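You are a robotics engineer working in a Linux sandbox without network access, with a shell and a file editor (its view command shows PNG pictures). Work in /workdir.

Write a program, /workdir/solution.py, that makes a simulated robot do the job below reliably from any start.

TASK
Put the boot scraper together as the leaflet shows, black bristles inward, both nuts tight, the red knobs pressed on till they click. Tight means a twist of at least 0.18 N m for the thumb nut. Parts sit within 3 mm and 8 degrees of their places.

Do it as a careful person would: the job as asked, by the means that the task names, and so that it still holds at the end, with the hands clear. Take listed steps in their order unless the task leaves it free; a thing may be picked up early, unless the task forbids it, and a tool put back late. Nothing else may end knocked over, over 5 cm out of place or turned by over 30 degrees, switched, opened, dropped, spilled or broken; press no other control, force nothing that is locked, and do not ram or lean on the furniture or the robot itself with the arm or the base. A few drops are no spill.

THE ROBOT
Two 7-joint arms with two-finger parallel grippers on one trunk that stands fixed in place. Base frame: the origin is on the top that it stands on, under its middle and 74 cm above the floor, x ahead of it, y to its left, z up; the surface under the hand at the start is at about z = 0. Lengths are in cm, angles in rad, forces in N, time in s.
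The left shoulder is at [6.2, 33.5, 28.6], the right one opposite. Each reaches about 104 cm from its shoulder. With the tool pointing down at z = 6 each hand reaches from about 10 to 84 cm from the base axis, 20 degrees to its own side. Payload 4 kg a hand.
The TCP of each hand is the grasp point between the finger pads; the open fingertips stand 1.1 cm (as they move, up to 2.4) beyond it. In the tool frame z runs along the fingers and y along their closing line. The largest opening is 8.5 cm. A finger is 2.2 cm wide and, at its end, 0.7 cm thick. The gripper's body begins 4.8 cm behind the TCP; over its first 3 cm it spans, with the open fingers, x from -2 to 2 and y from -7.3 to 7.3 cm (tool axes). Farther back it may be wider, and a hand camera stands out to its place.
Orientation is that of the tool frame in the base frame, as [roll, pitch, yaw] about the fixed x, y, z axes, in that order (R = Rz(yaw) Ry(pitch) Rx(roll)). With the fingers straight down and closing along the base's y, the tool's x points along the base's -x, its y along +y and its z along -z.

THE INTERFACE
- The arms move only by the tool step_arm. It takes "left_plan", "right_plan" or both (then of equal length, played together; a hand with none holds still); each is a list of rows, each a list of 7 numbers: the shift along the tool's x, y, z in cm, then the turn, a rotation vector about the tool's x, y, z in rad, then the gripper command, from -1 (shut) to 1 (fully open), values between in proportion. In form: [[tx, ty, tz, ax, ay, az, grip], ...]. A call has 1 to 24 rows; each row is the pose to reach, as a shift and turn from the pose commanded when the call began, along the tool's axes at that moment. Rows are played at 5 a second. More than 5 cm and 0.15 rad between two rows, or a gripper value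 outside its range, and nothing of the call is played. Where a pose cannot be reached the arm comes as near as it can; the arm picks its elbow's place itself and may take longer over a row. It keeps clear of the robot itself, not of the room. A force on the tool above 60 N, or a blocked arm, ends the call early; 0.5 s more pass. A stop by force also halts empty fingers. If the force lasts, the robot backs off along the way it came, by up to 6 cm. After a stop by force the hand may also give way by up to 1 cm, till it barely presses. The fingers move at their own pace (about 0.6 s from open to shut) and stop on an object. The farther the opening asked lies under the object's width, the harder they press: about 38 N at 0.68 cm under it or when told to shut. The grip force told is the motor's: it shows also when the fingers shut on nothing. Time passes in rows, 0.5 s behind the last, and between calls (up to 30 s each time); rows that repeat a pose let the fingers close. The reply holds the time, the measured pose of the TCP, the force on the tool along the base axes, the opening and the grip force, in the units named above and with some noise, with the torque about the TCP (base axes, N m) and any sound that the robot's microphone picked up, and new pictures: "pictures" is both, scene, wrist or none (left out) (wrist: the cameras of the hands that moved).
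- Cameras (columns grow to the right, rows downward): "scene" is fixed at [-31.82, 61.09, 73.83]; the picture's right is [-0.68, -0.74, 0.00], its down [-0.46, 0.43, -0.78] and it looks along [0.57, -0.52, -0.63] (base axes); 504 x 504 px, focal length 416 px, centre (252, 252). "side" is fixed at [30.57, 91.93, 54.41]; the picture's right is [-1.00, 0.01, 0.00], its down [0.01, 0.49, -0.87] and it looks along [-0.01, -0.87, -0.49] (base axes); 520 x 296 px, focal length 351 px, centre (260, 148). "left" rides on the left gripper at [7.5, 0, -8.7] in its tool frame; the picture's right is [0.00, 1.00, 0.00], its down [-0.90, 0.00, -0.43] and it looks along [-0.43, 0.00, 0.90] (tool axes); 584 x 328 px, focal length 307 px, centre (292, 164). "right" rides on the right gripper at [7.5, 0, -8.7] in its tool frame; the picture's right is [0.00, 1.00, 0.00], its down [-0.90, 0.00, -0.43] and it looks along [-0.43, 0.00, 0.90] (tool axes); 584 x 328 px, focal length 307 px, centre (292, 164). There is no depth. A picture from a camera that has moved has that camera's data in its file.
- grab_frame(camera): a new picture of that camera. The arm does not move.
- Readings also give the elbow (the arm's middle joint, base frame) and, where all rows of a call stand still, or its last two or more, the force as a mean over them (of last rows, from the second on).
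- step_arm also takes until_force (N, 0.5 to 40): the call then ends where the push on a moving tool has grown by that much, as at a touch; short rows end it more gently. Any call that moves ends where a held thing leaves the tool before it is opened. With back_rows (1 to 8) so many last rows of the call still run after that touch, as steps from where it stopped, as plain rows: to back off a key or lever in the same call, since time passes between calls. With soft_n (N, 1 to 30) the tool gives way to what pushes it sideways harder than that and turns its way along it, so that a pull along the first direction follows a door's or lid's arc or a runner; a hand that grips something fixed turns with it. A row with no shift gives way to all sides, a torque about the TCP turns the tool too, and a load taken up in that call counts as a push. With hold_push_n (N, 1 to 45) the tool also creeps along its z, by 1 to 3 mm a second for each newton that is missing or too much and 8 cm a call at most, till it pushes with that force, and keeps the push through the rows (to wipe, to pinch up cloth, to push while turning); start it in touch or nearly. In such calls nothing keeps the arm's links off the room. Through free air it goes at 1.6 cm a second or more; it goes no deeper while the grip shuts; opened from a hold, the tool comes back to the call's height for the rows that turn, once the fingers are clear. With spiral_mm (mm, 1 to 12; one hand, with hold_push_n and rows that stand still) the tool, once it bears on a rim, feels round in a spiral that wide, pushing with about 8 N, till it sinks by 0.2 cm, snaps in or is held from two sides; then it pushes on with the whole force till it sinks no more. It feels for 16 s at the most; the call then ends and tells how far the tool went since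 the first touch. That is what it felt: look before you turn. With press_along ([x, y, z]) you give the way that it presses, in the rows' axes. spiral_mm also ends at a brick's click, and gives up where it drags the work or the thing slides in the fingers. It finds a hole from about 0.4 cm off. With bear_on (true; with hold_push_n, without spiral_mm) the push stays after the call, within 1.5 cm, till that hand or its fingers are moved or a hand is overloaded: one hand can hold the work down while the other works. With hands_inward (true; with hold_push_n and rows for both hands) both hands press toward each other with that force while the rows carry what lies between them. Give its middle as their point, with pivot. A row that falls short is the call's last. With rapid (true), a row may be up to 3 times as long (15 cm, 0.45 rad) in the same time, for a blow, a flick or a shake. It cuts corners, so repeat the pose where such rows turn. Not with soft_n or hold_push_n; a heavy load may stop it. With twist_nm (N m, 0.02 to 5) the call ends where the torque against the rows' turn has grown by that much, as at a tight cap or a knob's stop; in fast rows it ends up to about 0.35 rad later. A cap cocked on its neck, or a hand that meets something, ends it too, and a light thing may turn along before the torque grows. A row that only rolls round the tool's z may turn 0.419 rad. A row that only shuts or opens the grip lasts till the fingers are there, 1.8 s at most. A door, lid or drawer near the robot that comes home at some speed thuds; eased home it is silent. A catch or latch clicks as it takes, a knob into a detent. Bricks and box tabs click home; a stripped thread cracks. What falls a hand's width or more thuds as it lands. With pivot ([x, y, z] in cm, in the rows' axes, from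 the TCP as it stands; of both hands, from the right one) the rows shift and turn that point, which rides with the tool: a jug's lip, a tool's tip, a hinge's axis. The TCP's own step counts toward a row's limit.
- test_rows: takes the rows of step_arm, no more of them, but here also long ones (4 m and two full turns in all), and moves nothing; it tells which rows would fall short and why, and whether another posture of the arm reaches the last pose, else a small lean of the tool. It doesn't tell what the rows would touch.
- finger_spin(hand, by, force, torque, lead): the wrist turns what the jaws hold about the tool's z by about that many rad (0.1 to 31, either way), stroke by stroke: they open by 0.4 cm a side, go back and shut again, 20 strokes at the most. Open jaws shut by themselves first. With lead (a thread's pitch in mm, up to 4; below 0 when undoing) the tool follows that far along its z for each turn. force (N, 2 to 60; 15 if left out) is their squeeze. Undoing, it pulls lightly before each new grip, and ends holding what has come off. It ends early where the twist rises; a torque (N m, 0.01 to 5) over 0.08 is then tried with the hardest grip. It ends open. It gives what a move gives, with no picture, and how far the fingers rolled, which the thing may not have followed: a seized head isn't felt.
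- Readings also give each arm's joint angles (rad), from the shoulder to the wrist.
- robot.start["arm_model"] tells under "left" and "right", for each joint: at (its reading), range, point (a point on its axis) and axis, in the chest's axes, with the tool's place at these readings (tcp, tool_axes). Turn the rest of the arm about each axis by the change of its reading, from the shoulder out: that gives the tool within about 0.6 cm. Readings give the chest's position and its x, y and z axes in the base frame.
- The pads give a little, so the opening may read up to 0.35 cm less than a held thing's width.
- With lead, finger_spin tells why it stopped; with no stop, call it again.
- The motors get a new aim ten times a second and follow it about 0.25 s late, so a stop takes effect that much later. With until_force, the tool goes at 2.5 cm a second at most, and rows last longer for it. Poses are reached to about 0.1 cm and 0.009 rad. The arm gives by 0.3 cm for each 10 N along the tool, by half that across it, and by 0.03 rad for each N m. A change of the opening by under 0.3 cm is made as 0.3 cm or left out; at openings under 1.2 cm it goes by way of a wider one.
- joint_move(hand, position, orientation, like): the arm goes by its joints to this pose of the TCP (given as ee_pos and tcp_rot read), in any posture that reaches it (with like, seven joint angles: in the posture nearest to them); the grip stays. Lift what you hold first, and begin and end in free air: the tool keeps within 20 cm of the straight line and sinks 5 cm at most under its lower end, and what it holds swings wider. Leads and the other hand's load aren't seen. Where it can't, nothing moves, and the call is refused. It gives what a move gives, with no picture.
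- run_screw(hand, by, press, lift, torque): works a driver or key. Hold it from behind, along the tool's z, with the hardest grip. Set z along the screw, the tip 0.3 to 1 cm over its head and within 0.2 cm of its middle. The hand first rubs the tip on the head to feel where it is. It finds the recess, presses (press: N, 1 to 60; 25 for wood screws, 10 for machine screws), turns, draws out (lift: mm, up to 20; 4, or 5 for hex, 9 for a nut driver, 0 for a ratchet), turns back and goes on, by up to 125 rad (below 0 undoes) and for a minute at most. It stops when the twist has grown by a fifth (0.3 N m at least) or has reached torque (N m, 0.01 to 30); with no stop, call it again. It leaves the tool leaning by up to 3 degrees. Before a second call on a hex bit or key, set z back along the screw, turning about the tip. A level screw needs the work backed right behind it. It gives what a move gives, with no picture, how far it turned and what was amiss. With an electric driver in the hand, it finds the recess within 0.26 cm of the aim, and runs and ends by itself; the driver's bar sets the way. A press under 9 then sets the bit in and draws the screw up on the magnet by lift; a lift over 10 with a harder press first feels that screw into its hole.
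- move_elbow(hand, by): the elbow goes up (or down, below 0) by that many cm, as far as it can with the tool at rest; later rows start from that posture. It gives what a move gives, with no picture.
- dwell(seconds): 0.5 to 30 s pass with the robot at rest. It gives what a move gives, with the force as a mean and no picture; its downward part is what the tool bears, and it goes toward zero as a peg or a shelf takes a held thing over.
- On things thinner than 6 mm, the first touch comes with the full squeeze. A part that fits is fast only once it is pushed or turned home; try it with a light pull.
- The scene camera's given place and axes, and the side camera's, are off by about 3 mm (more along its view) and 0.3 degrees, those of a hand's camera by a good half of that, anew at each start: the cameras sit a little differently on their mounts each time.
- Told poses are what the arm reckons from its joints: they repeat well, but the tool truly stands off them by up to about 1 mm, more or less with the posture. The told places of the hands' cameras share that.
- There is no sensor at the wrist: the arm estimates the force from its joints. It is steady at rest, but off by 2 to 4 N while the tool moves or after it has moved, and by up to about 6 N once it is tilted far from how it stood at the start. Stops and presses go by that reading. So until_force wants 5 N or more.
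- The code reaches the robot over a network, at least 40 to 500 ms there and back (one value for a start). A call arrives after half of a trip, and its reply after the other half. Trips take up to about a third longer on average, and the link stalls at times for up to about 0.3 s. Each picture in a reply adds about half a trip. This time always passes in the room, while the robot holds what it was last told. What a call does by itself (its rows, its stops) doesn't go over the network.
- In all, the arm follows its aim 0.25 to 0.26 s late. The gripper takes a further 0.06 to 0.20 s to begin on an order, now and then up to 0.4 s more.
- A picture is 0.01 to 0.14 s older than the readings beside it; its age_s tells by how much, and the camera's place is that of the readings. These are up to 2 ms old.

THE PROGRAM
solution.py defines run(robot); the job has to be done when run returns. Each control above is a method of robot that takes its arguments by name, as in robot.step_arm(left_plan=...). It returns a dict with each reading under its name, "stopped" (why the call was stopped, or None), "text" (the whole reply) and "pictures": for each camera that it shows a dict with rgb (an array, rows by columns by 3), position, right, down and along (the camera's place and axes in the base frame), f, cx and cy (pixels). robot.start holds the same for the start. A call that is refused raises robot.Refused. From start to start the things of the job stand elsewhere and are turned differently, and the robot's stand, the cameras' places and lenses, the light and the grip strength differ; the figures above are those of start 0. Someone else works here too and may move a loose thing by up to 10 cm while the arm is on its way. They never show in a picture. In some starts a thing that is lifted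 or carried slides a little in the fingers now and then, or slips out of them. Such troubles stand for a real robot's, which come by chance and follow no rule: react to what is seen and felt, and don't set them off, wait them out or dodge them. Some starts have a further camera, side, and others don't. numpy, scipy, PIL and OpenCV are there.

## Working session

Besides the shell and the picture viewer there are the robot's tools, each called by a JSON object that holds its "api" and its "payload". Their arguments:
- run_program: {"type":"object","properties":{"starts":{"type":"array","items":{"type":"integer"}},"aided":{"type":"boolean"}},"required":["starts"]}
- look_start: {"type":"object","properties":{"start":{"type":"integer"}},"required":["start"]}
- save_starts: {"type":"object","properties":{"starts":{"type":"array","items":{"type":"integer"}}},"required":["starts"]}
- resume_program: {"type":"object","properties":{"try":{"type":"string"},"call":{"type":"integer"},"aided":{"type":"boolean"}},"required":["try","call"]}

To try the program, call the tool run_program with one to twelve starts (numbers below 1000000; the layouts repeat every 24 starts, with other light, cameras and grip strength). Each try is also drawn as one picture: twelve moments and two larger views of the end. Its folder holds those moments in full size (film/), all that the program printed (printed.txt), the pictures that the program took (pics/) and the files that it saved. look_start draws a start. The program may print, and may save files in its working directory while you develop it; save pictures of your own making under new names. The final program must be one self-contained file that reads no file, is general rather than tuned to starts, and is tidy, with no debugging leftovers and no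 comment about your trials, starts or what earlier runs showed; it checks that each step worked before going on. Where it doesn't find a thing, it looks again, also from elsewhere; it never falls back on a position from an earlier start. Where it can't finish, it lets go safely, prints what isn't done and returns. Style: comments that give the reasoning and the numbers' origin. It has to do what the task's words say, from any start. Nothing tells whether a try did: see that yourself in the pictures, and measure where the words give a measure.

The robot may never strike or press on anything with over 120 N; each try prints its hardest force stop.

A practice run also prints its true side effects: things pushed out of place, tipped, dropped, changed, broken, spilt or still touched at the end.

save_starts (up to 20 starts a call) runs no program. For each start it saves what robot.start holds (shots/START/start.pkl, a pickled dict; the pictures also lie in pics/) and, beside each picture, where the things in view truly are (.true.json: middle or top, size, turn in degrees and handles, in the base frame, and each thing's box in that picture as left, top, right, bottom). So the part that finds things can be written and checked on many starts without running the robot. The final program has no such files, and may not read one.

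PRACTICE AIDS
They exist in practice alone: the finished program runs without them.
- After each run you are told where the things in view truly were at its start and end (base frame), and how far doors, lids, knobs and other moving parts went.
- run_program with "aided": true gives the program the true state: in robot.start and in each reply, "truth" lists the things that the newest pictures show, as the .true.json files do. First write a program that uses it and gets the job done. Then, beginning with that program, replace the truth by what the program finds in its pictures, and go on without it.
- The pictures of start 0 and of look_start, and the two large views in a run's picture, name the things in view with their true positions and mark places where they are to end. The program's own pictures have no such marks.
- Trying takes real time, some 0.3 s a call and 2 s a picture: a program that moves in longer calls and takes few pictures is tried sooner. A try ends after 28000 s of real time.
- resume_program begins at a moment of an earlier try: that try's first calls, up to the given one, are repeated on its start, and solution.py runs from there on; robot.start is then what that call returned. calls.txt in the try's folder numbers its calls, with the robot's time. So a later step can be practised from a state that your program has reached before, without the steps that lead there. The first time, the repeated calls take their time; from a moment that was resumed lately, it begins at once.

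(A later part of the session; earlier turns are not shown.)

```bash
cd /workdir && cat tmp/r2.py; cat dev/log.py; cat dev/lib.py; ls
```

```text
import sys,time; sys.path.insert(0,'/workdir/dev')
from lib import *
P,sc,arm,v=replay(pk('019_start1',128))
for a in sc.body.arms: a.rest=sc.rest_posture(a)
print('now',arm.posture,'rest',arm.rest)
obs=sc.fixtures()+sc.things()+arm.other.shape()
t0=time.time(); print(arm.route(arm.rest,obs,[]),time.time()-t0)
P,sc,arm,v=replay(pk('019_start1',98))
for a in sc.body.arms: a.rest=sc.rest_posture(a)
arm.first_hold=P['first']
try: sc.view=lambda a:v; sc.look_in_hand(arm)
except Setback as e: print(e)
obs=sc.obstacles(arm,arm.part)
dep,g=arm.way_out(arm.posture,obs); print('now',arm.posture,'dep',dep,g,arm.clearance(arm.posture[None],obs))
arm.posture=dep; arm.tool=forward('left',dep)[2]
for i in range(4):
    c,(way,settled)=Planner(sc,arm.part).to_board(arm,arm.hold,arm.width)
    entry,gap=arm.way_out(way.posture,obs); t0=time.time(); r=arm.route(entry,obs,[])
    print(round(c,1),way.start[:3,3],way.posture,gap,r and len(r),time.time()-t0); sc.failures.append((arm.side,way.tool))
    if not r:
        for end in (arm.posture,entry):
            above=np.array([shift(0,0,h) for h in (5,12,22,32)])@arm.tool_path(end[None])
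            ns=[p for p in arm.postures_near(end,above) if p is not None]+[drawn_in(arm.side,forward(arm.side,end)[1],end[6])]
            for n in ns:
                path=joint_path(end,n); print('    ',n,forward('left',n)[2][:3,3].round(),'node %.1f link %.1f hand %.1f'%(arm.clearance(n[None],obs),arm.link_clearance(path,obs),arm.hand_clearance(arm.tool_path(path),obs)))


# ======== development logging ========
import pickle as _pk, time as _tm, traceback as _tb, os as _os
from PIL import Image as _Im
np.set_printoptions(precision=2,suppress=True,linewidth=200)
_L=open('log.txt','w'); _S={'n':0,'tag':'','body':None,'truth':[],'t0':_tm.time()}
_TK={'sole brush':(0,0,2.2),'clamp bar':(0,.45,1.5),'side brush':(0,1.3,0),'thumb nut':(0,0,.8),'red knob':(0,0,1.05)}
def log(*a):
    t=_S['body'].reply['time'] if _S['body'] else 0
    print('%6.1f'%t,*a,file=_L,flush=True)
def _cmp(kind,pose):
    T=[t for t in _S['truth'] if t['name']==kind.name]
    if not T: return ''
    c=apply(pose,_TK[kind.name]); t=min(T,key=lambda t:length(c-t['centre']))
    return 'err %s tilt %.0f/%d'%(c-t['centre'],angle_between(pose[:3,2],Z)/DEG,t['tilt'])
_call=Body.call
def _c(self,name,**k):
    _S['body']=self
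    try: r=_call(self,name,**k)
    except NoWay as e:
        log('   REFUSED',name,str(e)[:200]); raise
    side=k.get('hand') or ('left' if 'left_plan' in k else 'right'); arm=[a for a in self.arms if a.side==side][0]
    extra=[l for l in r['text'].split('\n') if not l.startswith(('left_','right_','chest','time')) and 'joints allow' not in l and l.strip()]
    opts={a:b for a,b in k.items() if a in('until_force','hold_push_n','spiral_mm','twist_nm')}
    if name=='joint_move': opts={'dq':round(float(np.abs(np.array(k['like'])-arm.posture).max()),2)}
    log('     ',name[:5],side[0],len(k.get(side+'_plan',[])),opts,arm.tool[:3,3],'F',arm.force,'Mz',r[side+'_moment'][2],'gap %.2f'%arm.gap,'el',arm.elbow.round(),' | '.join(e[:170] for e in extra))
    return r
Body.call=_c
_cs=Arm.can_slide
def _can(self,*g):
    r=_cs(self,*g)
    if not r: log('   TEST',self.body.robot.test_rows(**{self.side+'_plan':self.rows(g)})['text'][:400])
    return r
Arm.can_slide=_can
def _view(self,arm):
    r=self.body.robot.grab_frame(camera=arm.side); P=r['pictures'][arm.side]; _S['truth']=r.get('truth') or []
    _S['n']+=1; name='%03d_%s'%(_S['n'],_S['tag'])
    _pk.dump({**P,'side':arm.side,'truth':r.get('truth'),'B':self.base,'board':self.board,'mount':arm.mount,'hold':arm.hold if arm.part else None,'first':arm.first_hold,
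              'parts':[(p.kind.name,p.pose,SEATS.index(p.seat) if p.seat else None,p is arm.part) for p in self.parts],
              'read':{k:v for k,v in self.body.reply.items() if k not in('pictures','truth','arm_model')}},open(name+'.pkl','wb'))
    log('    view',name)
    return View(P,self.fixtures()+arm.shape()+arm.other.shape(),arm.mount)
Scene.view=_view
def _wrap(cls,name,before=None,after=None):
    f=getattr(cls,name)
    def g(self,*a,**k):
        old=_S['tag']; _S['tag']=name; t0=_tm.process_time()
        if before: log(name,before(self,*a))
        try:
            r=f(self,*a,**k)
            if after: log('  ',name,'->',after(self,r,*a),'cpu %.1f'%(_tm.process_time()-t0))
            return r
        except Setback as e:
            log('  ',name,'SETBACK',e); raise
        finally: _S['tag']=old
    setattr(cls,name,g)
def _pb(sc,p): return '%s at %s tilt %.0f'%(p.kind.name,apply(inverse(sc.base),p.middle).round(1),angle_between(p.pose[:3,2],Z)/DEG)
_wrap(Scene,'survey',lambda s:'',lambda s,r:'base %s missing %s'%(s.base[:3,3],[s.missing(k) for k in KINDS]))
_wrap(Scene,'examine',lambda s,p:_pb(s,p),lambda s,r,p:_pb(s,p)+' '+_cmp(p.kind,p.pose))
_wrap(Scene,'base_in',None,lambda s,r,*a:'%s'%(twist_between(s.base,r,s.base[:3,3])*[1,1,1,57,57,57]))
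_wrap(Job,'take',lambda s,p,g,w:'%s %s slant %.0f open +%.1f hold %s'%(p.kind.name,w.arm.side,slant(w.tool)/DEG,w.opening-g.width,g.pose[:3,3]))
_lih=Scene.look_in_hand
def _l(self,arm):
    old=arm.part.pose; tag=_S['tag']; _S['tag']='hand'
    try: v=_lih(self,arm)
    finally: _S['tag']=tag
    t=twist_between(old,arm.part.pose,arm.part.kind.middle(old)); R=arm.tool[:3,:3]
    log('   in hand moved',t[:3]@R,t[3:]@R/DEG,_cmp(arm.part.kind,arm.part.pose)); return v
Scene.look_in_hand=_l
_wrap(Job,'put_down',lambda s,a:'',lambda s,r,a:'')
_wrap(Job,'insert',lambda s,w,seat:'seat %d %s slant %.0f open +%.1f'%(SEATS.index(seat),w.arm.side,slant(w.tool)/DEG,w.opening-w.arm.width),lambda s,r,w,seat:'%s off %s'%(r,(w.arm.tool-w.tool)[:3,3]))
_wrap(Scene,'confirm',None,lambda s,r,p,*a:'%s %s %s'%(r,p.kind.name,_cmp(p.kind,p.pose)))
_wrap(Scene,'adopt'); _wrap(Job,'tuck_in',lambda s,*a:''); _wrap(Job,'fit'); _wrap(Job,'take_stock')
_wrap(Job,'tighten',lambda s,p:'',lambda s,r,p:''); _wrap(Job,'press',lambda s,p:'',lambda s,r,p:'')
_wrap(Job,'shove',lambda s,p:_pb(s.scene,p),lambda s,r,p:r); _wrap(Job,'move',None,None)
_print=print
def print(*a,**k):
    if 'file' not in k:
        log('PRINT',*a); _S['setbacks']=_S.get('setbacks',0)+1
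    _print(*a,**k)
    if 'file' not in k and _S['setbacks']==25: raise RuntimeError('too many setbacks')
def DEBUG(kind,sights,steady,best,axes):
    t=twist_between(steady,kind.nearest_twin(best,steady),kind.middle(steady)); e,f=kind.outline.support(steady,sights[0])
    log('   hand: ev %.0f/%.0f edges %.2f of %.0f key %.1f shows %s slid by'%(kind.evidence(steady,sights[0]),kind.evidence(best,sights[0]),f/(e+20),e,np.r_[kind.key_odds(steady,sights[0]),0].mean(),kind.shows(steady,sights)),t[:3]@axes,t[3:]@axes/DEG)
_run=run
def run(robot):
    try: _run(robot)
    except Exception: log(_tb.format_exc()); print(_tb.format_exc()[-1500:])
    print('sim %.0f real %.0f'%(_S['body'].reply['time'],_tm.time()-_S['t0']))
import glob,pickle,json,sys,types,numpy as np
from PIL import Image,ImageDraw
np.set_printoptions(precision=3,suppress=True,linewidth=200)
for _f in sorted(glob.glob('/workdir/dev/src/*.py')): exec(compile(open(_f).read(),_f,'exec'))
def start(s): return pickle.load(open(f'/workdir/shots/{s}/start.pkl','rb'))
def truths(s):
    T={}
    for f in sorted(glob.glob(f'/workdir/shots/{s}/pics/*.true.json')):
        for t in json.load(open(f))['things']: T[(t['name'],tuple(t['centre']))]=t
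    return list(T.values())
def true_base(T):
    l=[t for t in T if 'leaflet' in t['name']][0]
    R=turn(Z,(l['yaw']+90)*DEG); c=np.array(l['centre'])-27.3*R[:3,0]
    return shift(c[0],c[1],0)@R
TK={'sole brush':(SOLE_SHAPE,90,(0,0,2.2)),'clamp bar':(BAR_SHAPE,0,(0,.45,1.5)),'side brush':(SIDE_SHAPE,-90,(0,1.3,0)),'thumb nut':(NUT_SHAPE,0,(0,0,.8)),'red knob':(KNOB_SHAPE,0,(0,0,1.05))}
def true_pose(t):
    _,a,c=TK[t['name']]
    return shift(*t['centre'])@turn(Z,(t['yaw']+a)*DEG)@shift(*-np.array(c))
def tool_pose(d,h):
    T=shift(*d[h+'_ee_pos']); T[:3,:3]=Rotation.from_euler('xyz',d[h+'_tcp_rot']).as_matrix(); return T
def stack(ims,out,cols=1):
    rows=[ims[i:i+cols] for i in range(0,len(ims),cols)]
    W=max(sum(i.width for i in r) for r in rows); H=sum(max(i.height for i in r) for r in rows)
    M=Image.new('RGB',(W,H)); y=0
    for r in rows:
        x=0
        for i in r: M.paste(i,(x,y)); x+=i.width
        y+=max(i.height for i in r)
    M.save(out)
def outline(P,shape,s=2,crop=None):
    """picture with the shape's solid boundaries drawn"""
    H,W=P['rgb'].shape[:2]; crop=crop or (0,0,W,H)
    u,v=np.meshgrid((np.arange(int(crop[0]*s),int(crop[2]*s))+.5)/s,(np.arange(int(crop[1]*s),int(crop[3]*s))+.5)/s)
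    rays=(np.array(P['along'])+((u-P['cx'])/P['f'])[...,None]*np.array(P['right'])+((v-P['cy'])/P['f'])[...,None]*np.array(P['down'])).reshape(-1,3)
    best=np.full(len(rays),np.inf); idx=np.full(len(rays),-1)
    for k in range(len(shape)):
        e=shape[k:k+1].spans(np.array(P['position'],float),rays)[0][0]; e[e<0]=np.inf; m=e<best; best[m]=e[m]; idx[m]=k
    idx=idx.reshape(u.shape); e=np.zeros(u.shape,bool); e[1:]|=idx[1:]!=idx[:-1]; e[:,1:]|=idx[:,1:]!=idx[:,:-1]
    im=np.array(Image.fromarray(P['rgb']).crop(crop).resize(u.shape[::-1],Image.BICUBIC)); im[e]=(0,255,255)
    return Image.fromarray(im)
def load(f):
    P=pickle.load(open(f,'rb')); P['name']=f.split('runs/')[-1][:-4]; return P
def static(P,B=None):
    B=P['B'] if B is None else B
    return (TABLE_TOP+BOARD+STATION).at(B)+MAST+COLUMNS
def own(P): return fingers(min(8.5,P['read'][P['side']+'_finger_gap'])).at(tool_pose(P['read'],P['side']))
def show_fit(P,view,items,s=3,pad=14,crop=None):
    """items: (outline,pose,sight)"""
    I=Image.fromarray(P['rgb']).resize((584*s,328*s),Image.BICUBIC); d=ImageDraw.Draw(I); U=[]
    for o,pose,sight in items:
        pts,g,off,dis,sz,sc=o.measure(pose,sight,0.3); uv=view.project(pts)[0]; U.append(uv)
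        for p,k,e in zip(uv*s,dis,np.abs(off)/sc): d.ellipse([p[0]-1,p[1]-1,p[0]+1,p[1]+1],fill=(0,255,255) if k>.3 and e<2 else (255,0,255))
    if crop is None:
        u=np.concatenate(U) if U else np.zeros((0,2))
        crop=(*np.clip(u.min(0)-pad,0,[584,328]),*np.clip(u.max(0)+pad,0,[584,328])) if len(u) else (0,0,20,20)
    I=I.crop(tuple(int(c*s) for c in crop)); ImageDraw.Draw(I).text((1,1),P.get('name','')[9:],fill=(255,255,0)); return I
KN={k.name:k for k in KINDS}
class _R: pass
def replay(f,B=None):
    """scene, arm and view of a logged picture"""
    P=load(f); r=_R(); r.start=P['read']; body=Body(r); sc=Scene.__new__(Scene); sc.body=body; sc.base=P['B'] if B is None else B; sc.board=P.get('board',sc.base); sc.parts=[]; sc.failures=[]
    arm=[a for a in body.arms if a.side==P['side']][0]; arm.mount=P['mount']
    for name,pose,seat,held in P['parts']:
        p=Part(KN[name],pose); p.seat=None if seat is None else SEATS[seat]; sc.parts.append(p)
        if held: arm.part=p; arm.hold=P['hold']; arm.width=arm.gap
    return P,sc,arm,View(P,sc.fixtures()+arm.shape()+arm.other.shape(),arm.mount)
def pk(run,n): return glob.glob('/workdir/runs/%s/%03d_*.pkl'%(run,n))[0]
dev
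pics
runs
shots
solution.py
start0
tmp
```

```bash
cd /workdir && cat dev/src/90_job.py
```

```text
# ---------------------------------------------------------------- the job

TOUCH = 8.0      # the force reading drifts by up to 6 N, so less would stop the arm in free air
TWIST = 0.3      # N m; the 0.18 that is asked, and 0.12 for the wrist's friction in the reading
STROKE = 0.6     # the fingers clear the bar's tabs within this angle of its length, either way
NUT_WIDTH = 2.6  # across the flats of its twelve-sided head
KNOB_TOP = 2.09


class Job:
    """The moves that make up the work, and their order."""

    def __init__(self, scene):
        self.scene, self.body = scene, scene.body

    @contextlib.contextmanager
    def following(self, way):
        """Goes to the start of a way. One that comes to grief isn't planned again."""
        try:
            self.scene.go(way.arm, way.posture)
            if not way.arm.can_slide(way.tool, *way.exit):
                raise NoWay("the %s arm can't reach there" % way.arm.side)
            yield way.arm
        except Setback:
            self.scene.failures.append((way.arm.side, way.tool))
            raise

    # ---- taking and holding

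    def last_look(self, arm, part):
        """Checks from above a part that all is still in place, and returns the small
        motion that takes the part from where it was thought to be to where it shows."""
        kind, before, view = part.kind, part.pose, self.scene.view(arm)
        sights = self.scene.sights([view], part.middle, part)
        if sights and self.scene.refresh([view], part):
            prior = belief(before, (0.12, 0.12, 0.05), (0.02, 0.02, 0.03))
            part.pose = kind.outline.fit(before, sights, (0.4, 0.25, 0.15), prior)
            if kind.shows(part.pose, sights):
                return shift(*part.middle - kind.middle(before)) if kind.is_round else part.pose @ inverse(before)
        raise Setback('something has been moved')

    def take(self, part, grasp, way):
        """Picks a part up."""
        kind = part.kind
        way.arm.open_to(way.opening)
        with self.following(way) as arm:
            seen = self.last_look(arm, part)
            start, tool, *exit_poses = (seen @ pose for pose in (way.start, way.tool, *way.exit))
            if arm.slide(tool @ shift(0, 0, -2.5), until_force=12) or arm.slide(tool, 0.6, until_force=12):
                arm.slide(start)
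                raise Setback('the fingers met something on their way to a ' + kind.name)
            arm.open_to(0)
            if not -0.45 < arm.gap - grasp.width < 0.35 or arm.gap < 0.1:
                arm.open_to(way.opening)
                arm.slide(start)
                raise Setback("the fingers didn't shut on the " + kind.name)
            arm.part, arm.width = part, arm.gap
            arm.hold = arm.first_hold = grasp.squared(kind, inverse(part.pose) @ arm.tool)
            if any(arm.slide(pose, 0.8, until_force=15) for pose in exit_poses):
                arm.slide(tool, 0.8, until_force=TOUCH)
                arm.let_go(way.opening)
                arm.slide(start, 1.0, until_force=20)
                raise Setback('a %s is caught' % kind.name)
        self.scene.look_in_hand(arm)

    def put_down(self, arm):
        """Lays the held part on a free spot, as near to upright as can be. If it has slid
        so that the fingers would reach the board first, it is let go a little higher."""
        part, planner = arm.part, Planner(self.scene, arm.part)
        plan = cheapest([(25 * drop, arm, arm.hold, arm.width, drop) for drop in (0, 0.3, 1.0)], planner.to_board)[1]
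        if plan is None:
            raise NoWay('no room to put a %s down' % part.kind.name)
        way, settled = plan
        with self.following(way):
            if not arm.slide(raised(way.tool, 1.0), 1.0, until_force=TOUCH):
                arm.slide(raised(way.tool, -0.25), 0.2, until_force=5)
            arm.let_go(way.opening)
            part.pose = settled
            arm.slide(arm.tool @ shift(0, 0, -5), 0.6, until_force=20)

    def shove(self, part):
        """Pushes a part into the open; tells whether there was a way to."""
        plan = Planner(self.scene, part).shove()
        if plan is None:
            return False
        way, pose = plan
        way.arm.open_to(0)
        with self.following(way) as arm:
            if not self.scene.refresh([self.scene.view(arm)]):
                raise Setback('something has been moved')
            if arm.slide(way.tool, 0.8, until_force=12):
                arm.slide(way.start)
                raise Setback('the fingers met something beside a ' + part.kind.name)
            pushed, lifted = way.exit
            is_stuck = arm.slide(pushed, 0.5, until_force=12)
            arm.slide(shift(*(lifted - pushed)[:3, 3]) @ arm.tool, 1.0, until_force=15)
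            if is_stuck:
                raise Setback("a %s won't slide" % part.kind.name)
        part.pose = pose
        return True

    # ---- fitting

    def tuck_in(self, arm, goal):
        """Leads a sole brush in between the ledges, which leave it 1.2 mm at each end.

        If its far end caught on a ledge, it would just pivot between the pads, unfelt. So the
        near end dips in first, well short of its ledge, and is drawn up to it.
        """
        place, sign = goal @ inverse(arm.hold), np.sign(arm.hold[0, 3])
        end = shift(sign * SOLE_END, 0, 0)
        for back, height, pitch in ((-0.3, 1.3, 4), (-0.3, 0.6, 4), (0.12, 0.6, 4), (0.12, 0.6, 0)):
            pose = shift(sign * back, 0, height) @ end @ turn(Y, sign * pitch * DEG) @ inverse(end)
            arm.slide(place @ pose @ arm.hold, 0.35, until_force=TOUCH)

    def insert(self, way, seat):
        """Lowers the held part onto its seat, and tells whether it went all the way."""
        arm, part = way.arm, way.arm.part
        # Twice, the second time from just over the guide, one picture shows both part and scraper.
        for height in (0.7, 0.3):
            view = self.scene.look_in_hand(arm)
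            target = part.kind.nearest_twin(self.scene.base_in([view], part) @ seat.pose, part.pose)
            goal = raised(target @ arm.hold, seat.proud)
            change = twist_between(way.tool, goal, goal[:3, 3])
            if length(change[:3]) > 0.7 or length(change[3:]) > 6 * DEG:
                return False  # it has slid in the fingers, so the room for them must be checked anew
            arm.slide(raised(goal, seat.entry - seat.proud + height), until_force=12)
        if part.kind is SOLE:
            self.tuck_in(arm, goal)

        def height_left():
            return (arm.tool - goal)[2, 3]

        # The lowest thing that a part could stand on instead is a rib, 0.65 cm over its seat.
        for _ in range(3):
            down = (-arm.tool[2, :3]).tolist()
            arm.slide(raised(arm.tool, -0.3 - height_left()), 0.35, until_force=TOUCH)
            arm.stay(5, hold_push_n=10, press_along=down)
            if height_left() > 0.4:
                arm.stay(3, hold_push_n=12, press_along=down, spiral_mm=3)
            if height_left() <= 0.4:
                return True
        return False

    def fit(self, arm, seat):
        """Carries the held part to its seat and leaves it there."""
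        part, clicks = arm.part, self.body.clicks
        for _ in range(3):
            way = Planner(self.scene, part).to_seat(arm, arm.hold, arm.width, seat)[1]
            if way is None:
                break
            with self.following(way):
                if self.insert(way, seat):
                    arm.let_go(way.opening)
                    arm.slide(raised(arm.tool, 6), 1.0, until_force=20)
                    if not self.scene.confirm(part, seat, seat.proud, [self.scene.view(arm)]):
                        raise Setback("a %s doesn't sit in its place" % part.kind.name)
                    part.seat, part.is_home = seat, part.kind is KNOB and self.body.clicks > clicks
                    return
                arm.slide(raised(arm.tool, (way.start - arm.tool)[2, 3]), 1.0, until_force=25)
                self.scene.look_in_hand(arm)
        raise Setback("a %s won't go onto its seat" % part.kind.name)

    def way_over(self, part, tips, width, spins=None):
        """The Way down to a seated part, till the fingertips are so high over its seat."""
        hold, planner = Grasp(Y, -Z, tips * Z, width).pose, Planner(self.scene, part)
        way = cheapest([(arm.reluctance(part.middle), arm) for arm in self.body.arms],
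                       lambda arm: planner.to_seat(arm, hold, width, part.seat, spins))[1]
        if way is None:
            self.scene.failures.clear()
            raise NoWay('no hand reaches the ' + part.kind.name)
        return way

    def aimed(self, way):
        """The working pose of a way on the scraper, set right by a picture from its start."""
        return self.scene.base_in([self.scene.view(way.arm)]) @ inverse(self.scene.base) @ way.tool

    def tighten(self, part):
        """Screws a nut down till the twist rises, which takes some six turns, and sees that it is down.

        The stud stands too near the middle brush for the fingers to go round, so the
        hand works in short strokes. The torque reading is coarse: three must agree.
        """
        way, loose, stops = self.way_over(part, 0.75, NUT_WIDTH, turn(Z, circle(2))), NUT_WIDTH + 0.6, []
        way.arm.open_to(way.opening)
        with self.following(way) as arm:
            tool = self.aimed(way)
            is_on, elbow = not arm.slide(tool, 0.6, until_force=12), arm.elbow
            while is_on and len(stops) < 50 and sum(stops[-4:]) < 3 and length(arm.elbow - elbow) < SWAY:
                arm.open_to(loose)
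                if len(stops) % 10 == 1:
                    arm.slide(tool)
                arm.roll_to(tool @ turn(Z, -STROKE))
                arm.open_to(0)
                is_on = abs(arm.gap - NUT_WIDTH) < 0.4
                # The first stroke presses a little, so that the thread takes.
                options = {'twist_nm': TWIST} if stops else {'hold_push_n': 6}
                stops.append(is_on and bool(arm.roll_to(tool @ turn(Z, STROKE), **options)))
            arm.open_to(loose)
            arm.roll_to(tool)
            arm.slide(raised(tool, 6), 1.0, until_force=20)
            part.is_home = sum(stops[-4:]) >= 3 and self.scene.confirm(part, part.seat, 0, [self.scene.view(arm)])
            if not part.is_home:
                raise Setback("a nut doesn't get tight")

    def press(self, part):
        """Presses a knob on with the shut fingertips, harder and harder till it clicks."""
        way, clicks = self.way_over(part, KNOB_TOP + 0.8, 0), self.body.clicks
        way.arm.open_to(0)
        with self.following(way) as arm:
            tool = self.aimed(way)
            arm.slide(raised(tool, -1.2), 0.35, until_force=TOUCH)
            for force in (20, 30, 38, 45):
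                if self.body.clicks == clicks:
                    arm.stay(8, hold_push_n=force)
            # A push fit may need all of 45 N, and the reading may be 4 N high. The arm gives
            # 0.3 cm per 10 N, so this adds 9 N and stays under the 60 N at which it stops.
            if self.body.clicks == clicks:
                arm.play([[0, 0, 0.27, 0, 0, 0, -1]] * 5)
            arm.slide(raised(tool, 6))
            part.is_home = self.body.clicks > clicks
            if not part.is_home:
                raise Setback("a knob doesn't click")

    # ---- the order of work

    def move(self, part, seat=None):
        """Takes a part to a seat, or else to a free spot; tells whether it could be grasped for that."""
        plan = Planner(self.scene, part).pick(seat)
        if plan is None:
            return False
        grasp, way = plan
        self.take(part, grasp, way)
        if seat:
            self.fit(way.arm, seat)
        else:
            self.put_down(way.arm)
        return True

    def bring(self, seat):
        """One move toward filling a seat: a part goes onto it, or is laid down better, or gets room."""
        scene = self.scene
        # Whatever lies loose on the scraper is in the way, so it goes first. Then the easiest part.
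        parts = [part for part in scene.loose(*KINDS) if scene.is_on_plate(part)]
        parts += sorted((part for part in scene.loose(seat.kind) if part not in parts),
                        key=lambda part: (scene.failures_near(part), -abs(part.pose[2, 2])))
        for part in parts:
            scene.examine(part)
            if scene.adopt(part) or (part.kind is seat.kind and self.move(part, seat)) or self.move(part):
                return
        for part in parts:
            if self.shove(part):
                return
            for other in scene.neighbours(part):
                scene.examine(other)
                if self.move(other) or self.shove(other):
                    return
        scene.failures.clear()
        raise Setback('no %s can be %s' % (seat.kind.name, 'grasped' if scene.loose(seat.kind) else 'found'))

    def steps_left(self):
        """What is still to do, in the leaflet's order: its name, its seat and the move toward it."""
        steps = []
        for seat in SEATS:
            part = self.scene.part_on(seat)
            if part is None:
                steps.append(('put on a ' + seat.kind.name, seat, functools.partial(self.bring, seat)))
            elif seat.kind is NUT and not part.is_home:
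                steps.append(('tighten a thumb nut', seat, functools.partial(self.tighten, part)))
            elif seat.kind is KNOB and not part.is_home:
                steps.append(('press a red knob home', seat, functools.partial(self.press, part)))
        return steps

    def free_hands(self):
        """Puts down what a hand still holds. With no spot in reach, it is lowered onto what lies beneath."""
        for arm in self.body.arms:
            if not arm.part and arm.gap > arm.opening + 1:  # still shut on a seated part
                arm.open_to(arm.gap + 0.6)
            for _ in range(3):
                with contextlib.suppress(Setback):
                    if arm.part:
                        self.put_down(arm)
            with contextlib.suppress(Slipped):
                if arm.part:
                    tool = arm.tool
                    arm.slide(raised(tool, -tool[2, 3]), 0.5, until_force=TOUCH)
                    arm.let_go(arm.width + 1)
                    arm.slide(tool, 1.0, until_force=20)

    def take_stock(self, kind):
        """Finds everything anew. Parts of the kind at hand are not yet held down, so they are checked too."""
        self.scene.survey()
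        for part in [part for part in self.scene.parts if part.seat and part.kind is kind and not part.is_home]:
            heights = (part.seat.proud, part.seat.proud / 2, 0) if kind is NUT else (0,)
            if not any(self.scene.confirm(part, part.seat, height, []) for height in heights):
                part.seat = None
                self.scene.survey()

    def work(self):
        """Works through the steps. It gives up after 25 moves in a row that complete none."""
        is_known, in_vain = False, 0
        while (steps := self.steps_left()) and in_vain < 25:
            _, seat, step = steps[0]
            try:
                if is_known:
                    step()
                else:
                    self.take_stock(seat.kind)
                    is_known = True
            except Setback as setback:
                print('Setback: %s.' % setback)
                is_known &= isinstance(setback, NoWay) and not any(arm.part for arm in self.body.arms)
                self.free_hands()
            in_vain = in_vain + 1 if self.steps_left()[:1] and self.steps_left()[0][:2] == steps[0][:2] else 0


def run(robot):
    try:
        job = Job(Scene(Body(robot)))
    except Setback as setback:
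        print('Nothing is done: %s.' % setback)
        return
    job.work()
    for arm in job.body.arms:
        try:
            job.scene.park(arm)
        except Setback as setback:
            print("The %s arm isn't parked: %s." % (arm.side, setback))
    left = [name for name, _, _ in job.steps_left()]
    print('Not done: %s.' % ', '.join(left) if left else 'The boot scraper is put together.')
```

```bash
cd /workdir && cat dev/src/70_scene.py
```

```text
# ------------------------------------------------------------------ scene

DEBUG = None
NEAR_BOARD, ALL_ROUND = ((-26, 23), (-51, 44)), ((-36, 30), (-60, 56))  # x and y spans to search
BASE_OUTLINE, BOARD_OUTLINE = Outline(BASE, 0.6), Outline(BOARD, 0.8)


def upright_belief(pose, sideways, height):
    """The prior for the board or the scraper's base, which stand flat on the table."""
    return belief(pose, (sideways, sideways, height), (0.003, 0.003, sideways / 15))


def green_plate(sights, middle, reach):
    """Roughly where in a square the base's plate lies: a green rectangle with a 4 cm border that isn't green."""
    grid = np.moveaxis(np.mgrid[-reach:reach, -reach:reach, 0:1], 0, -1)[:, :, 0] + middle + PLATE_TOP * Z
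    green = 0
    for sight in sights:
        pixels, depth = sight.view.project(grid)
        odds = np.minimum(sight.view.odds(GREEN, OTHER, pixels), sight.view.odds(GREEN, ROBOT, pixels))
        green += np.clip(odds, -1, 1) * sight.unhidden(pixels, depth)
    cells, results = np.moveaxis(np.mgrid[-23:24, -23:24], 0, -1), []
    for heading in circle(72)[:36]:
        out = (np.abs(cells @ turn(Z, heading)[:2, :2]) - (PLATE_X, PLATE_Y)).max(-1)
        merit = mean_over(green, np.select([out < 0, out < 4], [1.0, -0.5]))
        x, y, _ = grid.reshape(-1, 3)[merit.argmax()]
        results.append((merit.max(), shift(x, y, 0) @ turn(Z, heading)))
    return max(results, key=lambda result: result[0])[1]


def find_board(views):
    """The board's frame from these views, or None. At first the base stands in its middle."""
    sights = [Sight(view) for view in views]
    base = green_plate(sights, 50 * X, 70)  # all that the arms reach
    base = Outline(BASE + BOARD[:1], 1.5).fit(base, sights, (3, 2, 1.5, 1, 0.7), upright_belief(base, 4, 0.05))
    odds = np.concatenate([sight.odds(GREEN, sight.cover(BASE[:1].at(base))[0]) for sight in sights])
    if len(odds) < 300 or odds.mean() < 0:
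        return None

    def leaflet_shows(pose):
        """The base looks the same both ways round. The leaflet is bright and full of
        print, and neither it nor the wall can be where the robot is."""
        if STATION.at(pose).clearance((MAST + COLUMNS).poses[:, :3, 3]) < 2:
            return -np.inf
        face, total = pose @ LEAFLET.poses[0], 0
        for sight in sights:
            grey = sight.view.tone.mean(-1)
            detail = cv2.GaussianBlur(np.abs(grey - cv2.GaussianBlur(grey, (0, 0), 2)), (0, 0), 1)
            paper = (detail > 0.25) & (cv2.dilate(grey, np.ones((5, 5))) > np.percentile(grey, 75))
            pixels, depth = sight.view.project(apply(face, np.mgrid[-13:14, -19:20, 1.5:2].reshape(3, -1).T))
            shows = sight.unhidden(pixels, depth) & ((sight.view.eye - face[:3, 3]) @ face[:3, 2] > 0)
            total += np.sum((sight.view.read(paper, pixels) - 0.35) * shows)
        return total

    return levelled(max(base, base @ HALF_Z, key=leaflet_shows))


class Part:
    def __init__(self, kind, pose):
        self.kind, self.pose = kind, pose
        self.seat = None      # once the part is on one
        self.is_home = False  # a nut once it is tight, a knob once it has clicked
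        self.is_lost = False  # once it has slipped from the fingers

    @property
    def shape(self):
        return self.kind.shape.at(self.pose)

    @property
    def middle(self):
        return self.kind.middle(self.pose)


class Scene:
    """Where everything is, and the looking that keeps this true."""

    def __init__(self, body):
        self.body, self.parts = body, []
        self.failures = []  # the arm's side and the tool's pose of each way that has gone wrong
        for arm in body.arms:
            arm.mount = camera_mount(body.robot.start['pictures'][arm.side])
        self.board = self.base = self.first_sight_of_board()
        for arm in body.arms:
            arm.rest = self.rest_posture(arm)

    def first_sight_of_board(self):
        """From the fixed cameras; if the arms hide it, they rise and the hands' cameras help."""
        pictures = dict(self.body.robot.start['pictures'])
        for _ in range(3):
            around = MAST + COLUMNS + union(arm.shape() for arm in self.body.arms) + box(TABLE, 70, 60, (-4, 0))
            board = find_board([View(picture, around) for picture in pictures.values()])
            if board is not None:
                return board
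            for arm in self.body.arms:
                arm.slide(shift(-5, 0, 10) @ arm.tool)
            pictures = {name: self.body.robot.grab_frame(camera=name)['pictures'][name] for name in pictures}
        raise Setback("the scraper's base wasn't found")

    def rest_posture(self, arm):
        """The hand hangs 40 cm over the table, as far to its own side as the wall allows."""
        for bearing in np.arange(60, -61, -10) * DEG * np.sign(SHOULDERS[arm.side][1]):
            tool = shift(*SHOULDERS[arm.side][:2], 40) @ turn(Z, bearing) @ shift(32, 0, 0) @ turn(X, np.pi)
            options, costs = postures(arm.side, tool[None])
            posture = options[0, costs[0].argmin()]
            if arm.clearance(posture[None], self.fixtures()) >= 3:
                return posture
        return arm.posture

    def fixtures(self):
        return (TABLE_TOP + BOARD + STATION).at(self.board) + MAST + COLUMNS

    def things(self, but=None):
        return BASE.at(self.base) + union(part.shape for part in self.parts if part is not but and not part.is_lost)

    def supports(self, but=None):
        return (TABLE_TOP + BOARD).at(self.board) + self.things(but)

    def obstacles(self, arm, but=None):
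        """All that this arm must keep clear of, with the other arm at rest."""
        return self.fixtures() + self.things(but) + arm.other.shape(arm.other.rest)

    def loose(self, *kinds):
        return [part for part in self.parts if part.kind in kinds and part.seat is None]

    def part_on(self, seat):
        return next((part for part in self.parts if part.seat is seat), None)

    def is_on_plate(self, part):
        return np.all(np.abs(apply(inverse(self.base), part.middle)[:2]) < (PLATE_X, PLATE_Y))

    def neighbours(self, part):
        """The loose parts that are near enough to keep fingers from this one."""
        cloud = apply(part.pose, part.kind.points)
        return [other for other in self.loose(*KINDS)
                if other is not part and other.shape.clearance(cloud, enough=5) < 4]

    def failures_near(self, part):
        return sum(length(tool[:3, 3] - part.middle) < part.kind.outline.radius + 3 for _, tool in self.failures)

    def missing(self, kind):
        return kind.count - sum(part.kind is kind for part in self.parts)

    def park(self, arm):
        if not arm.is_resting:
            arm.travel(arm.rest, self.fixtures() + self.things() + arm.other.shape())

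    def go(self, arm, posture):
        self.park(arm.other)
        arm.travel(posture, self.obstacles(arm, arm.part))

    def view(self, arm):
        """A new picture from this hand."""
        picture = self.body.robot.grab_frame(camera=arm.side)['pictures'][arm.side]
        return View(picture, self.fixtures() + arm.shape() + arm.other.shape(), arm.mount)

    def look_at(self, target, distance, slant, earlier=(), but=None):
        """Takes a picture of a place, from about this slant and away from the earlier eyes."""
        outward = np.array([Z] + [apply(turn(Z, bearing) @ turn(Y, tilt * DEG), Z)
                                  for tilt in (15, 30, 45) for bearing in circle(12)])
        # The target is put 6 degrees above the picture's middle, well clear of the fingers.
        cameras = np.array([frame(-out, X, target + distance * out) @ turn(Z, circle(12)) for out in outward])
        tools = cameras.reshape(-1, 4, 4) @ turn(X, -6 * DEG) @ inverse(CAMERA)
        around = np.r_[[target], target + 1.5 * apply(turn(Z, circle(6)), X)]
        blockers = self.fixtures() + self.things(but)
        hidden = [np.mean(blockers.cast(eye, around - eye)[0] < 0.9) for eye in target + distance * outward]
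        wish = 4 * np.abs(angle_between(outward, Z) - slant) + 15 * np.array(hidden)
        for view in earlier:
            wish += 12 * np.maximum(0.75 - angle_between(outward, view.eye - target), 0)
        wish = np.repeat(wish, 12) + 6 * np.maximum(angle_between(tools[:, :3, 2], -Z) - 0.5, 0)
        choices = []
        for arm in self.body.arms:
            options, costs = postures(arm.side, tools)
            costs = costs + effort(arm.posture, options) + wish[:, None] + arm.reluctance(target)
            choices += [(c.min(), arm, q[c.argmin()]) for q, c in zip(options, costs) if np.isfinite(c.min())]
        obstacles = {arm: self.obstacles(arm) for arm in self.body.arms}
        clear = ((arm, posture) for _, arm, posture in sorted(choices, key=lambda choice: choice[0])
                 if arm.clearance(posture[None], obstacles[arm]) >= 2.5)
        for arm, posture in itertools.islice(clear, 6):
            try:
                self.go(arm, posture)
                return self.view(arm)
            except NoWay:
                continue
        raise NoWay('no place to look from')

    def sights(self, views, place, but=None):
        """The views that show a place, with all that is known in them but one part."""
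        others = self.things(but)
        return [Sight(view, others) for view in views if view.faces(place)]

    def base_in(self, views, but=None):
        """The scraper's frame as these views show it. From close by, this makes up for the arm's
        own error in that posture, which is up to a millimetre."""
        others = self.things(but)[len(BASE):] + (but.shape if but else Shape())
        prior = belief(self.base, (0.12, 0.12, 0.05), (0.002, 0.002, 0.004))
        sights = [Sight(view, others) for view in views]
        base = BASE_OUTLINE.fit(self.base, sights, (0.4, 0.25, 0.15), prior)
        if BASE_OUTLINE.share(base, sights) < 0.3:
            raise Setback("the scraper isn't where it was")
        return base

    def find_base(self, views):
        """Finds the scraper's base anew. If it has been moved, the parts on it have gone along."""
        seated = self.things()[len(BASE):].at(inverse(self.base))

        def fitted(pose):
            for reaches in ((1.5, 1.2, 0.8), (0.8, 0.5, 0.3, 0.2)):
                sights = [Sight(view, seated.at(pose)) for view in views]
                pose = BASE_OUTLINE.fit(pose, sights, reaches, upright_belief(pose, 2, 0.05))
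            return BASE_OUTLINE.share(pose, sights), levelled(pose)

        share, base = fitted(self.base)
        if share < 0.57:
            plate = green_plate([Sight(view, seated.at(self.base)) for view in views], self.base[:3, 3], 28)
            plate = plate if plate[:3, 0] @ self.base[:3, 0] > 0 else plate @ HALF_Z
            guesses = [pose @ turn(Z, angle * DEG) for pose in (base, plate) for angle in (0, -3, 3, -6, 6)]
            share, base = max([(share, base), *map(fitted, guesses)], key=lambda result: result[0])
        for part in self.parts:
            part.pose = base @ inverse(self.base) @ part.pose
        self.base = base

    def survey(self):
        """Finds all loose parts anew: along the board first, then round it till none is missing."""
        rounds = [[(-4, y, 0.1) for y in (36, 18, 0, -20, -40)],
                  [(-20, -44, 0.4), (8, -30, 0.5), (-20, -20, 0.4)],
                  [(-20, 10, 0.4), (8, 24, 0.5), (-18, 36, 0.4)],
                  [(0, 0, 0.6), (-8, -30, 0.7), (-8, 28, 0.7)]]
        views = []
        for places in rounds:
            for x, y, slant in places:
                with contextlib.suppress(NoWay):
                    views.append(self.look_at(apply(self.board, (x, y, 2)), 42, slant))
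            self.parts = [part for part in self.parts if part.seat is not None]
            self.find_base(views)
            self.board = levelled(BOARD_OUTLINE.fit(self.board, [Sight(view, self.things()) for view in views],
                                                    (0.8, 0.5, 0.3, 0.2), upright_belief(self.board, 1, 0.05)))
            self.find_parts(views, NEAR_BOARD if places is rounds[0] else ALL_ROUND)
            if not any(self.missing(kind) for kind in KINDS):
                return

    def search(self, kind, views, area, ruled_out, but=None):
        """The pose and lead of the likeliest part of a kind in an area, given as x and y
        spans in the board's frame, or None. Seeds that came to nothing are noted."""
        heights, xs, ys = np.mgrid[1:9:1.5, slice(*area[0], GRID_STEP), slice(*area[1], GRID_STEP)]
        grid, others = apply(self.board, np.stack([xs, ys, heights], -1)), self.things(but)
        sights = [Sight(view, others) for view in views]
        for seed in itertools.islice(kind.seeds(sights, self.board, grid), 10):
            showing = [sight for sight in sights if sight.view.faces(seed[:3, 3])]
            if showing and not any(np.allclose(seed, other) for other in ruled_out):
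                pose, lead = kind.identify(seed, showing, self.supports(but))
                is_apart = (self.fixtures() + others).clearance(apply(pose, kind.points)) > -0.9
                if is_apart and kind.shows(pose, showing):
                    return pose, lead
                ruled_out.append(seed)
        return None

    def find_parts(self, views, area):
        """Adds the missing parts that these views show."""
        for kind in KINDS:
            ruled_out = []
            while self.missing(kind) and (found := self.search(kind, views, area, ruled_out)):
                self.parts.append(Part(kind, found[0]))

    def refresh(self, views, but=None):
        """Fits the loose parts again in these views, and tells whether all are still there."""
        for part in self.parts:
            sights = self.sights(views, part.middle, part) if part.seat is None and part is not but else []
            if any(part.kind.is_gone(part.pose, sight) for sight in sights):
                return False
            if sights:
                prior = belief(part.pose, (0.2, 0.2, 0.03), (0.01, 0.01, 0.04))
                pose = part.kind.outline.fit(part.pose, sights, (0.4, 0.25), prior)
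                if part.kind.shows(pose, sights):
                    part.pose = pose
        return True

    def examine(self, part):
        """Looks at a part closely, from two or more sides, till it is clear how it lies."""
        kind, views, found = part.kind, [], None
        x, y, _ = apply(inverse(self.board), part.middle)
        reach = kind.outline.radius + 4
        while len(views) < 5 and not (found and found[1] > 15):
            views.append(self.look_at(part.middle, 21 if kind.is_round else 25, 0.5, views, part))
            if len(views) > 1:
                found = self.search(kind, views, ((x - reach, x + reach), (y - reach, y + reach)), [], part)
                part.pose = found[0] if found else part.pose
                if any(kind.is_gone(part.pose, sight) for sight in self.sights(views, part.middle, part)):
                    raise Setback("a %s isn't where it was" % kind.name)
        if not found or not self.refresh(views, part):
            raise Setback('something has been moved')

    def look_in_hand(self, arm):
        """Takes a picture and finds the held part between the fingers, where it may have slid."""
        part, kind, view = arm.part, arm.part.kind, self.view(arm)
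        sight, axes, pads = Sight(view, self.things(part)), arm.tool[:3, :3], apply(arm.tool, 1.5 * Z)
        expected = arm.tool @ inverse(arm.first_hold)
        steady = kind.outline.fit(expected, [sight], (0.3, 0.2, 0.15),
                                  belief(expected, (0.08, 0.03, 0.05), (0.01, 0.015, 0.01), axes))
        slid = []
        for x, z, pitch in itertools.product((-0.7, 0, 0.7), (0, 0.7), (-0.25, 0, 0.25)):
            pose = twisted(expected, np.r_[axes @ (x, 0, z), axes[:, 1] * pitch], pads)
            slid.append(kind.outline.fit(pose, [sight], (0.7, 0.45, 0.3, 0.2, 0.15),
                                         belief(pose, (1, 0.05, 1), (0.02, 0.3, 0.03), axes)))
        # One picture says little about depth, so a slide has to explain it clearly better.
        best = max(slid, key=lambda pose: kind.evidence(pose, sight))
        has_slid = kind.evidence(best, sight) > 1.1 * kind.evidence(steady, sight) + 15
        if DEBUG: DEBUG(kind, [sight], steady, best, axes)
        part.pose = kind.nearest_twin(best if has_slid else steady, expected)
        arm.hold = inverse(part.pose) @ arm.tool
        if has_slid:
            arm.first_hold = arm.hold
            distance, angle = kind.apart(part.pose, expected)
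            if distance > 1.0 or angle > 10 * DEG:  # too far to be measured well; it is better taken anew
                raise Setback('a %s has slid in the fingers' % kind.name)
        return view

    def confirm(self, part, seat, height, views):
        """Whether a part sits so high over its seat, seen from two sides, or from more in doubt."""
        kind, nominal = part.kind, raised(seat.pose, height)
        part.pose = kind.nearest_twin(self.base @ nominal, part.pose)
        while len(views) < 4:
            views = views + [self.look_at(part.middle, 22, 0.7, views, part)]
            sights = self.sights(views, part.middle, part)
            if len(sights) > 1:
                expected = kind.nearest_twin(self.base_in(views, part) @ nominal, part.pose)
                seen = kind.refit(expected, sights)[1]
                if DEBUG: log('   confirm', twist_between(expected, kind.nearest_twin(seen, expected), kind.middle(expected)) * [1, 1, 1, 57, 57, 57], kind.shows(seen, sights), len(sights))
                if kind.is_at(seen, expected) and kind.shows(seen, sights):
                    return True
        return False

    def adopt(self, part):
        """Takes note of a loose part that lies on a free seat as it should; tells whether it does."""
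        for seat in SEATS:
            if seat.kind is part.kind and not self.part_on(seat) and any(
                    part.kind.is_at(part.pose, raised(self.base @ seat.pose, height)) for height in (0, seat.proud)):
                part.seat = seat
        return part.seat is not None
```

```bash
cd /workdir && export OMP_NUM_THREADS=1 && cp -r dev/src tmp/src_ctx6 && time python3 tmp/r2.py 2>&1 | cut -c1-200 | head -70; grep -n "MAST\b\|COLUMNS =\|SHOULDERS =\|STATION =" -A3 dev/src/30_models.py | head -50
```

```text
now [ 2.393  0.74  -0.002  2.147  0.398  1.058 -2.618] rest [-1.047  0.014  0.     1.548 -0.     1.58   0.   ]
None 0.16684556007385254
a side brush has slid in the fingers
now [ 1.264  1.065 -0.014  0.764 -0.264  1.602 -1.276] dep [ 1.256  1.013  0.     0.789 -0.272  1.632 -1.266] 0.8567145349233307 0.4706213642306638
2.0 [ 25.477 -13.04   10.418] [ 0.992  0.79  -0.     1.419 -0.319  1.154 -0.817] 1.5 None 0.046596527099609375
     [ 1.256  0.984 -0.     0.691 -0.276  1.755 -1.301] [ 16. -24.  20.] node 0.3 link 0.3 hand 1.6
     [ 1.21   0.991 -0.222  0.462 -0.124  1.962 -1.423] [ 16. -24.  27.] node 0.3 link 0.6 hand 0.1
     [ 1.256  0.     0.     1.571  0.     1.571 -1.266] [16.  3. 40.] node 3.0 link 0.6 hand 1.6
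     [ 0.992  0.724  0.     1.368 -0.306  1.265 -0.856] [ 25. -13.  15.] node 2.3 link 2.3 hand 3.0
     [ 0.992  0.652  0.     1.262 -0.294  1.436 -0.909] [ 25. -13.  22.] node 2.3 link 1.6 hand 3.0
     [ 0.846  0.613 -0.301  1.03  -0.142  1.683 -1.102] [ 25. -13.  32.] node 2.6 link 0.4 hand 2.0
     [ 0.992  0.     0.     1.571  0.     1.571 -0.817] [23.  7. 40.] node 3.0 link 3.0 hand 3.0
2.0 [24.899 -6.321 10.418] [ 1.01   0.747  0.     1.513 -0.17   1.202 -0.387] 1.5 None 0.03887224197387695
     [ 1.256  0.984 -0.     0.691 -0.276  1.755 -1.301] [ 16. -24.  20.] node 0.3 link 0.3 hand 1.6
     [ 1.21   0.991 -0.222  0.462 -0.124  1.962 -1.423] [ 16. -24.  27.] node 0.3 link 0.6 hand 0.1
     [ 1.256  0.     0.     1.571  0.     1.571 -1.266] [16.  3. 40.] node 3.0 link 0.6 hand 1.6
     [ 1.01   0.677  0.     1.462 -0.164  1.322 -0.408] [25. -6. 15.] node 3.0 link 3.0 hand 3.0
     [ 1.01   0.599  0.     1.358 -0.159  1.501 -0.438] [25. -6. 22.] node 3.0 link 3.0 hand 3.0
     [ 0.836  0.554 -0.327  1.135 -0.03   1.769 -0.608] [25. -6. 32.] node 3.0 link 2.2 hand 3.0
     [ 1.01   0.     0.     1.571  0.     1.571 -0.387] [23.  6. 40.] node 3.0 link 3.0 hand 3.0
2.1 [ 26.996 -11.647  10.418] [1.21  0.872 0.    1.241 0.128 1.361 0.325] 1.5 1 0.06650733947753906
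2.1 [ 22.477 -13.041  10.418] [ 1.039  0.76   0.     1.485 -0.337  1.108 -0.843] 1.5 None 0.048452138900756836
     [ 1.256  0.984 -0.     0.691 -0.276  1.755 -1.301] [ 16. -24.  20.] node 0.3 link 0.3 hand 1.6
     [ 1.21   0.991 -0.222  0.462 -0.124  1.962 -1.423] [ 16. -24.  27.] node 0.3 link 0.6 hand 0.1
     [ 1.256  0.     0.     1.571  0.     1.571 -1.266] [16.  3. 40.] node 3.0 link 0.6 hand 1.6
     [ 1.039  0.691 -0.     1.434 -0.32   1.221 -0.885] [ 22. -13.  15.] node 2.8 link 2.8 hand 3.0
     [ 1.039  0.615  0.     1.329 -0.305  1.393 -0.943] [ 22. -13.  22.] node 2.8 link 2.1 hand 3.0
     [ 0.874  0.571 -0.318  1.104 -0.15   1.637 -1.144] [ 22. -13.  32.] node 2.8 link 0.9 hand 2.6
     [ 0.928  0.589 -0.283  0.743 -0.181  1.964 -1.222] [ 22. -13.  42.] node 3.0 link -0.6 hand -0.3
     [ 1.039  0.     0.     1.571  0.     1.571 -0.843] [22.  6. 40.] node 3.0 link 3.0 hand 3.0
43:STATION = (LEAFLET + box(OTHER, (WALL_X, WALL_X + 20), 150, (-4, 150))
44-           + box(OTHER, (-18, 13), (45, 64), (0, 13)))
45-
46-# Each part's long axis is its x, and z is up when it sits on the scraper.
--
61:MAST = (peg(ROBOT, 4.7, 0, 0, 0, 5) + peg(ROBOT, 3.8, 0, 0, 5, 9)
62-        + box(ROBOT, (-12, 8.2), 2.7, (8.5, 12)) + rod(ROBOT, 1.8, (0, 0, 10), (-20, 0, 90)))
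63:SHOULDERS = {'left': np.array([6.0, 33.0, 28.58]), 'right': np.array([6.0, -33.0, 28.58])}
64:COLUMNS = union(peg(ROBOT, 4.7, x, y, 0, 22) + peg(ROBOT, 6.0, x, y, 22, z + 4.6)
65-                for x, y, z in SHOULDERS.values())
66-# The robot keeps the fingers' linkage farther off these than their size asks, as test_rows tells.
67-SELF_GUARD = peg(ROBOT, 5.4, 0, 0, 4.5, 10) + union(peg(ROBOT, 6.4, x, y, 5, 15) for x, y, _ in SHOULDERS.values())
real	0m3.399s
user	0m3.316s
sys	0m0.082s
```

```bash
cd /workdir && cat dev/src/20_shapes.py | sed -n 1,110p
```

```text
# ----------------------------------------------------------------- shapes

PAINTS = (OTHER, ROBOT, TABLE, PLANK, WOOD, GREEN, RED, BRASS, STEEL, BLACK, BROWN,
          HOLE) = range(12)


class Shape:
    """A union of painted solids: boxes, and cylinders along their own z."""

    def __init__(self, poses=(), halves=(), rounds=(), paints=()):
        self.poses = np.reshape(poses, (-1, 4, 4))
        self.halves = np.reshape(halves, (-1, 3))
        self.rounds = np.array(rounds, bool)
        self.paints = np.array(paints, int)

    def _fields(self):
        return self.poses, self.halves, self.rounds, self.paints

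    def __len__(self):
        return len(self.paints)

    def __getitem__(self, which):
        return Shape(*(field[which] for field in self._fields()))

    def __add__(self, other):
        return Shape(*map(np.concatenate, zip(self._fields(), other._fields())))

    def at(self, pose):
        return Shape(pose @ self.poses, self.halves, self.rounds, self.paints)

    def bounds(self):
        """The lower and upper corner of each solid's upright bounding box."""
        extent = np.einsum('kij,kj->ki', np.abs(self.poses[:, :3, :3]), self.halves)
        return self.poses[:, :3, 3] - extent, self.poses[:, :3, 3] + extent

    def near(self, points, reach):
        """The solids that may lie within this reach of the points."""
        points = np.reshape(points, (-1, 3))
        low, high = self.bounds()
        return self[np.all((low < points.max(0) + reach) & (high > points.min(0) - reach), 1)]

    def _local(self, points):
        return (points - self.poses[:, None, :3, 3]) @ self.poses[:, :3, :3]

    def distances(self, points):
        """Signed distance of each point (columns) from each solid (rows)."""
        local = self._local(points)
        out = np.abs(local) - self.halves[:, None]
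        radial = length(local[self.rounds, :, :2]) - self.halves[self.rounds, :1]
        out[self.rounds, :, 0], out[self.rounds, :, 1] = radial, -np.inf
        return length(np.maximum(out, 0)) + np.minimum(out.max(-1), 0)

    def clearance(self, points, radii=0.0, enough=3.0):
        """The least gap between the shape and these balls, capped at `enough`."""
        solids = self.near(points, enough + np.max(radii))
        if not len(solids):
            return enough
        gaps = solids.distances(points.reshape(-1, 3)).min(0).reshape(points.shape[:-1])
        return min(enough, float(np.min(gaps - radii)))

    def spans(self, origin, rays):
        """Where each ray (columns) enters and leaves each solid (rows); inf for a miss."""
        start = self._local(origin[None])
        along = rays @ self.poses[:, :3, :3]
        along = np.where(np.abs(along) < 1e-9, 1e-9, along)
        middle, half = -start / along, self.halves[:, None] / np.abs(along)
        enter, leave = (middle - half).max(-1), (middle + half).min(-1)
        k = self.rounds
        square = np.sum(along[k, :, :2] ** 2, -1)
        nearest = -np.sum(start[k, :, :2] * along[k, :, :2], -1) / square
        chord = nearest ** 2 - (np.sum(start[k, :, :2] ** 2, -1) - self.halves[k, :1] ** 2) / square
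        chord = np.sign(chord) * np.sqrt(np.abs(chord))
        enter[k], leave[k] = np.maximum(enter[k], nearest - chord), np.minimum(leave[k], nearest + chord)
        miss = (leave < enter) | (leave < 0)
        return np.where(miss, np.inf, enter), np.where(miss, np.inf, leave)

    def cast(self, origin, rays):
        """Depth and paint of what each ray meets first; inf and OTHER for nothing."""
        if not len(self):
            return np.full(len(rays), np.inf), np.full(len(rays), OTHER)
        enter = self.spans(origin, rays)[0]
        depth = enter.min(0)
        return depth, np.where(np.isfinite(depth), self.paints[enter.argmin(0)], OTHER)

    def corners(self):
        """The eight corners of each solid's own box."""
        return apply(self.poses, self.halves[:, None] * list(itertools.product(SIGNS, repeat=3)))

    def paint_at(self, points):
        """The paint of the last solid that holds each point; OTHER outside the shape."""
        inside = self.distances(points)[::-1] < 0
        return np.where(inside.any(0), self.paints[::-1][inside.argmax(0)], OTHER)

    def edges(self, step):
        """Samples on the edges that can show: point, direction, length and solid."""
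        rows = []
        for k, (half, is_round) in enumerate(zip(self.halves, self.rounds)):
            if is_round:
                count = max(10, int(2 * np.pi * half[0] / step))
                for out, sign in itertools.product(apply(turn(Z, circle(count)), X), SIGNS):
                    rows.append((k, out * half[0] + sign * half[2] * Z, out, Z, 2 * np.pi * half[0] / count))
                continue
            for along, a, b in ((X, Y, Z), (Y, Z, X), (Z, X, Y)):
                count = max(2, int(2 * (half @ along) / step))
                for t, s1, s2 in itertools.product((np.arange(count) + 0.5) / count * 2 - 1, SIGNS, SIGNS):
                    rows.append((k, half * (t * along + s1 * a + s2 * b), a, b, 2 * (half @ along) / count))
        solid, points, a, b, sizes = map(np.array, zip(*rows))
        points, a, b = (np.einsum('nij,nj->ni', self.poses[solid, :3, :3], v) for v in (points, a, b))
        points += self.poses[solid, :3, 3]
```

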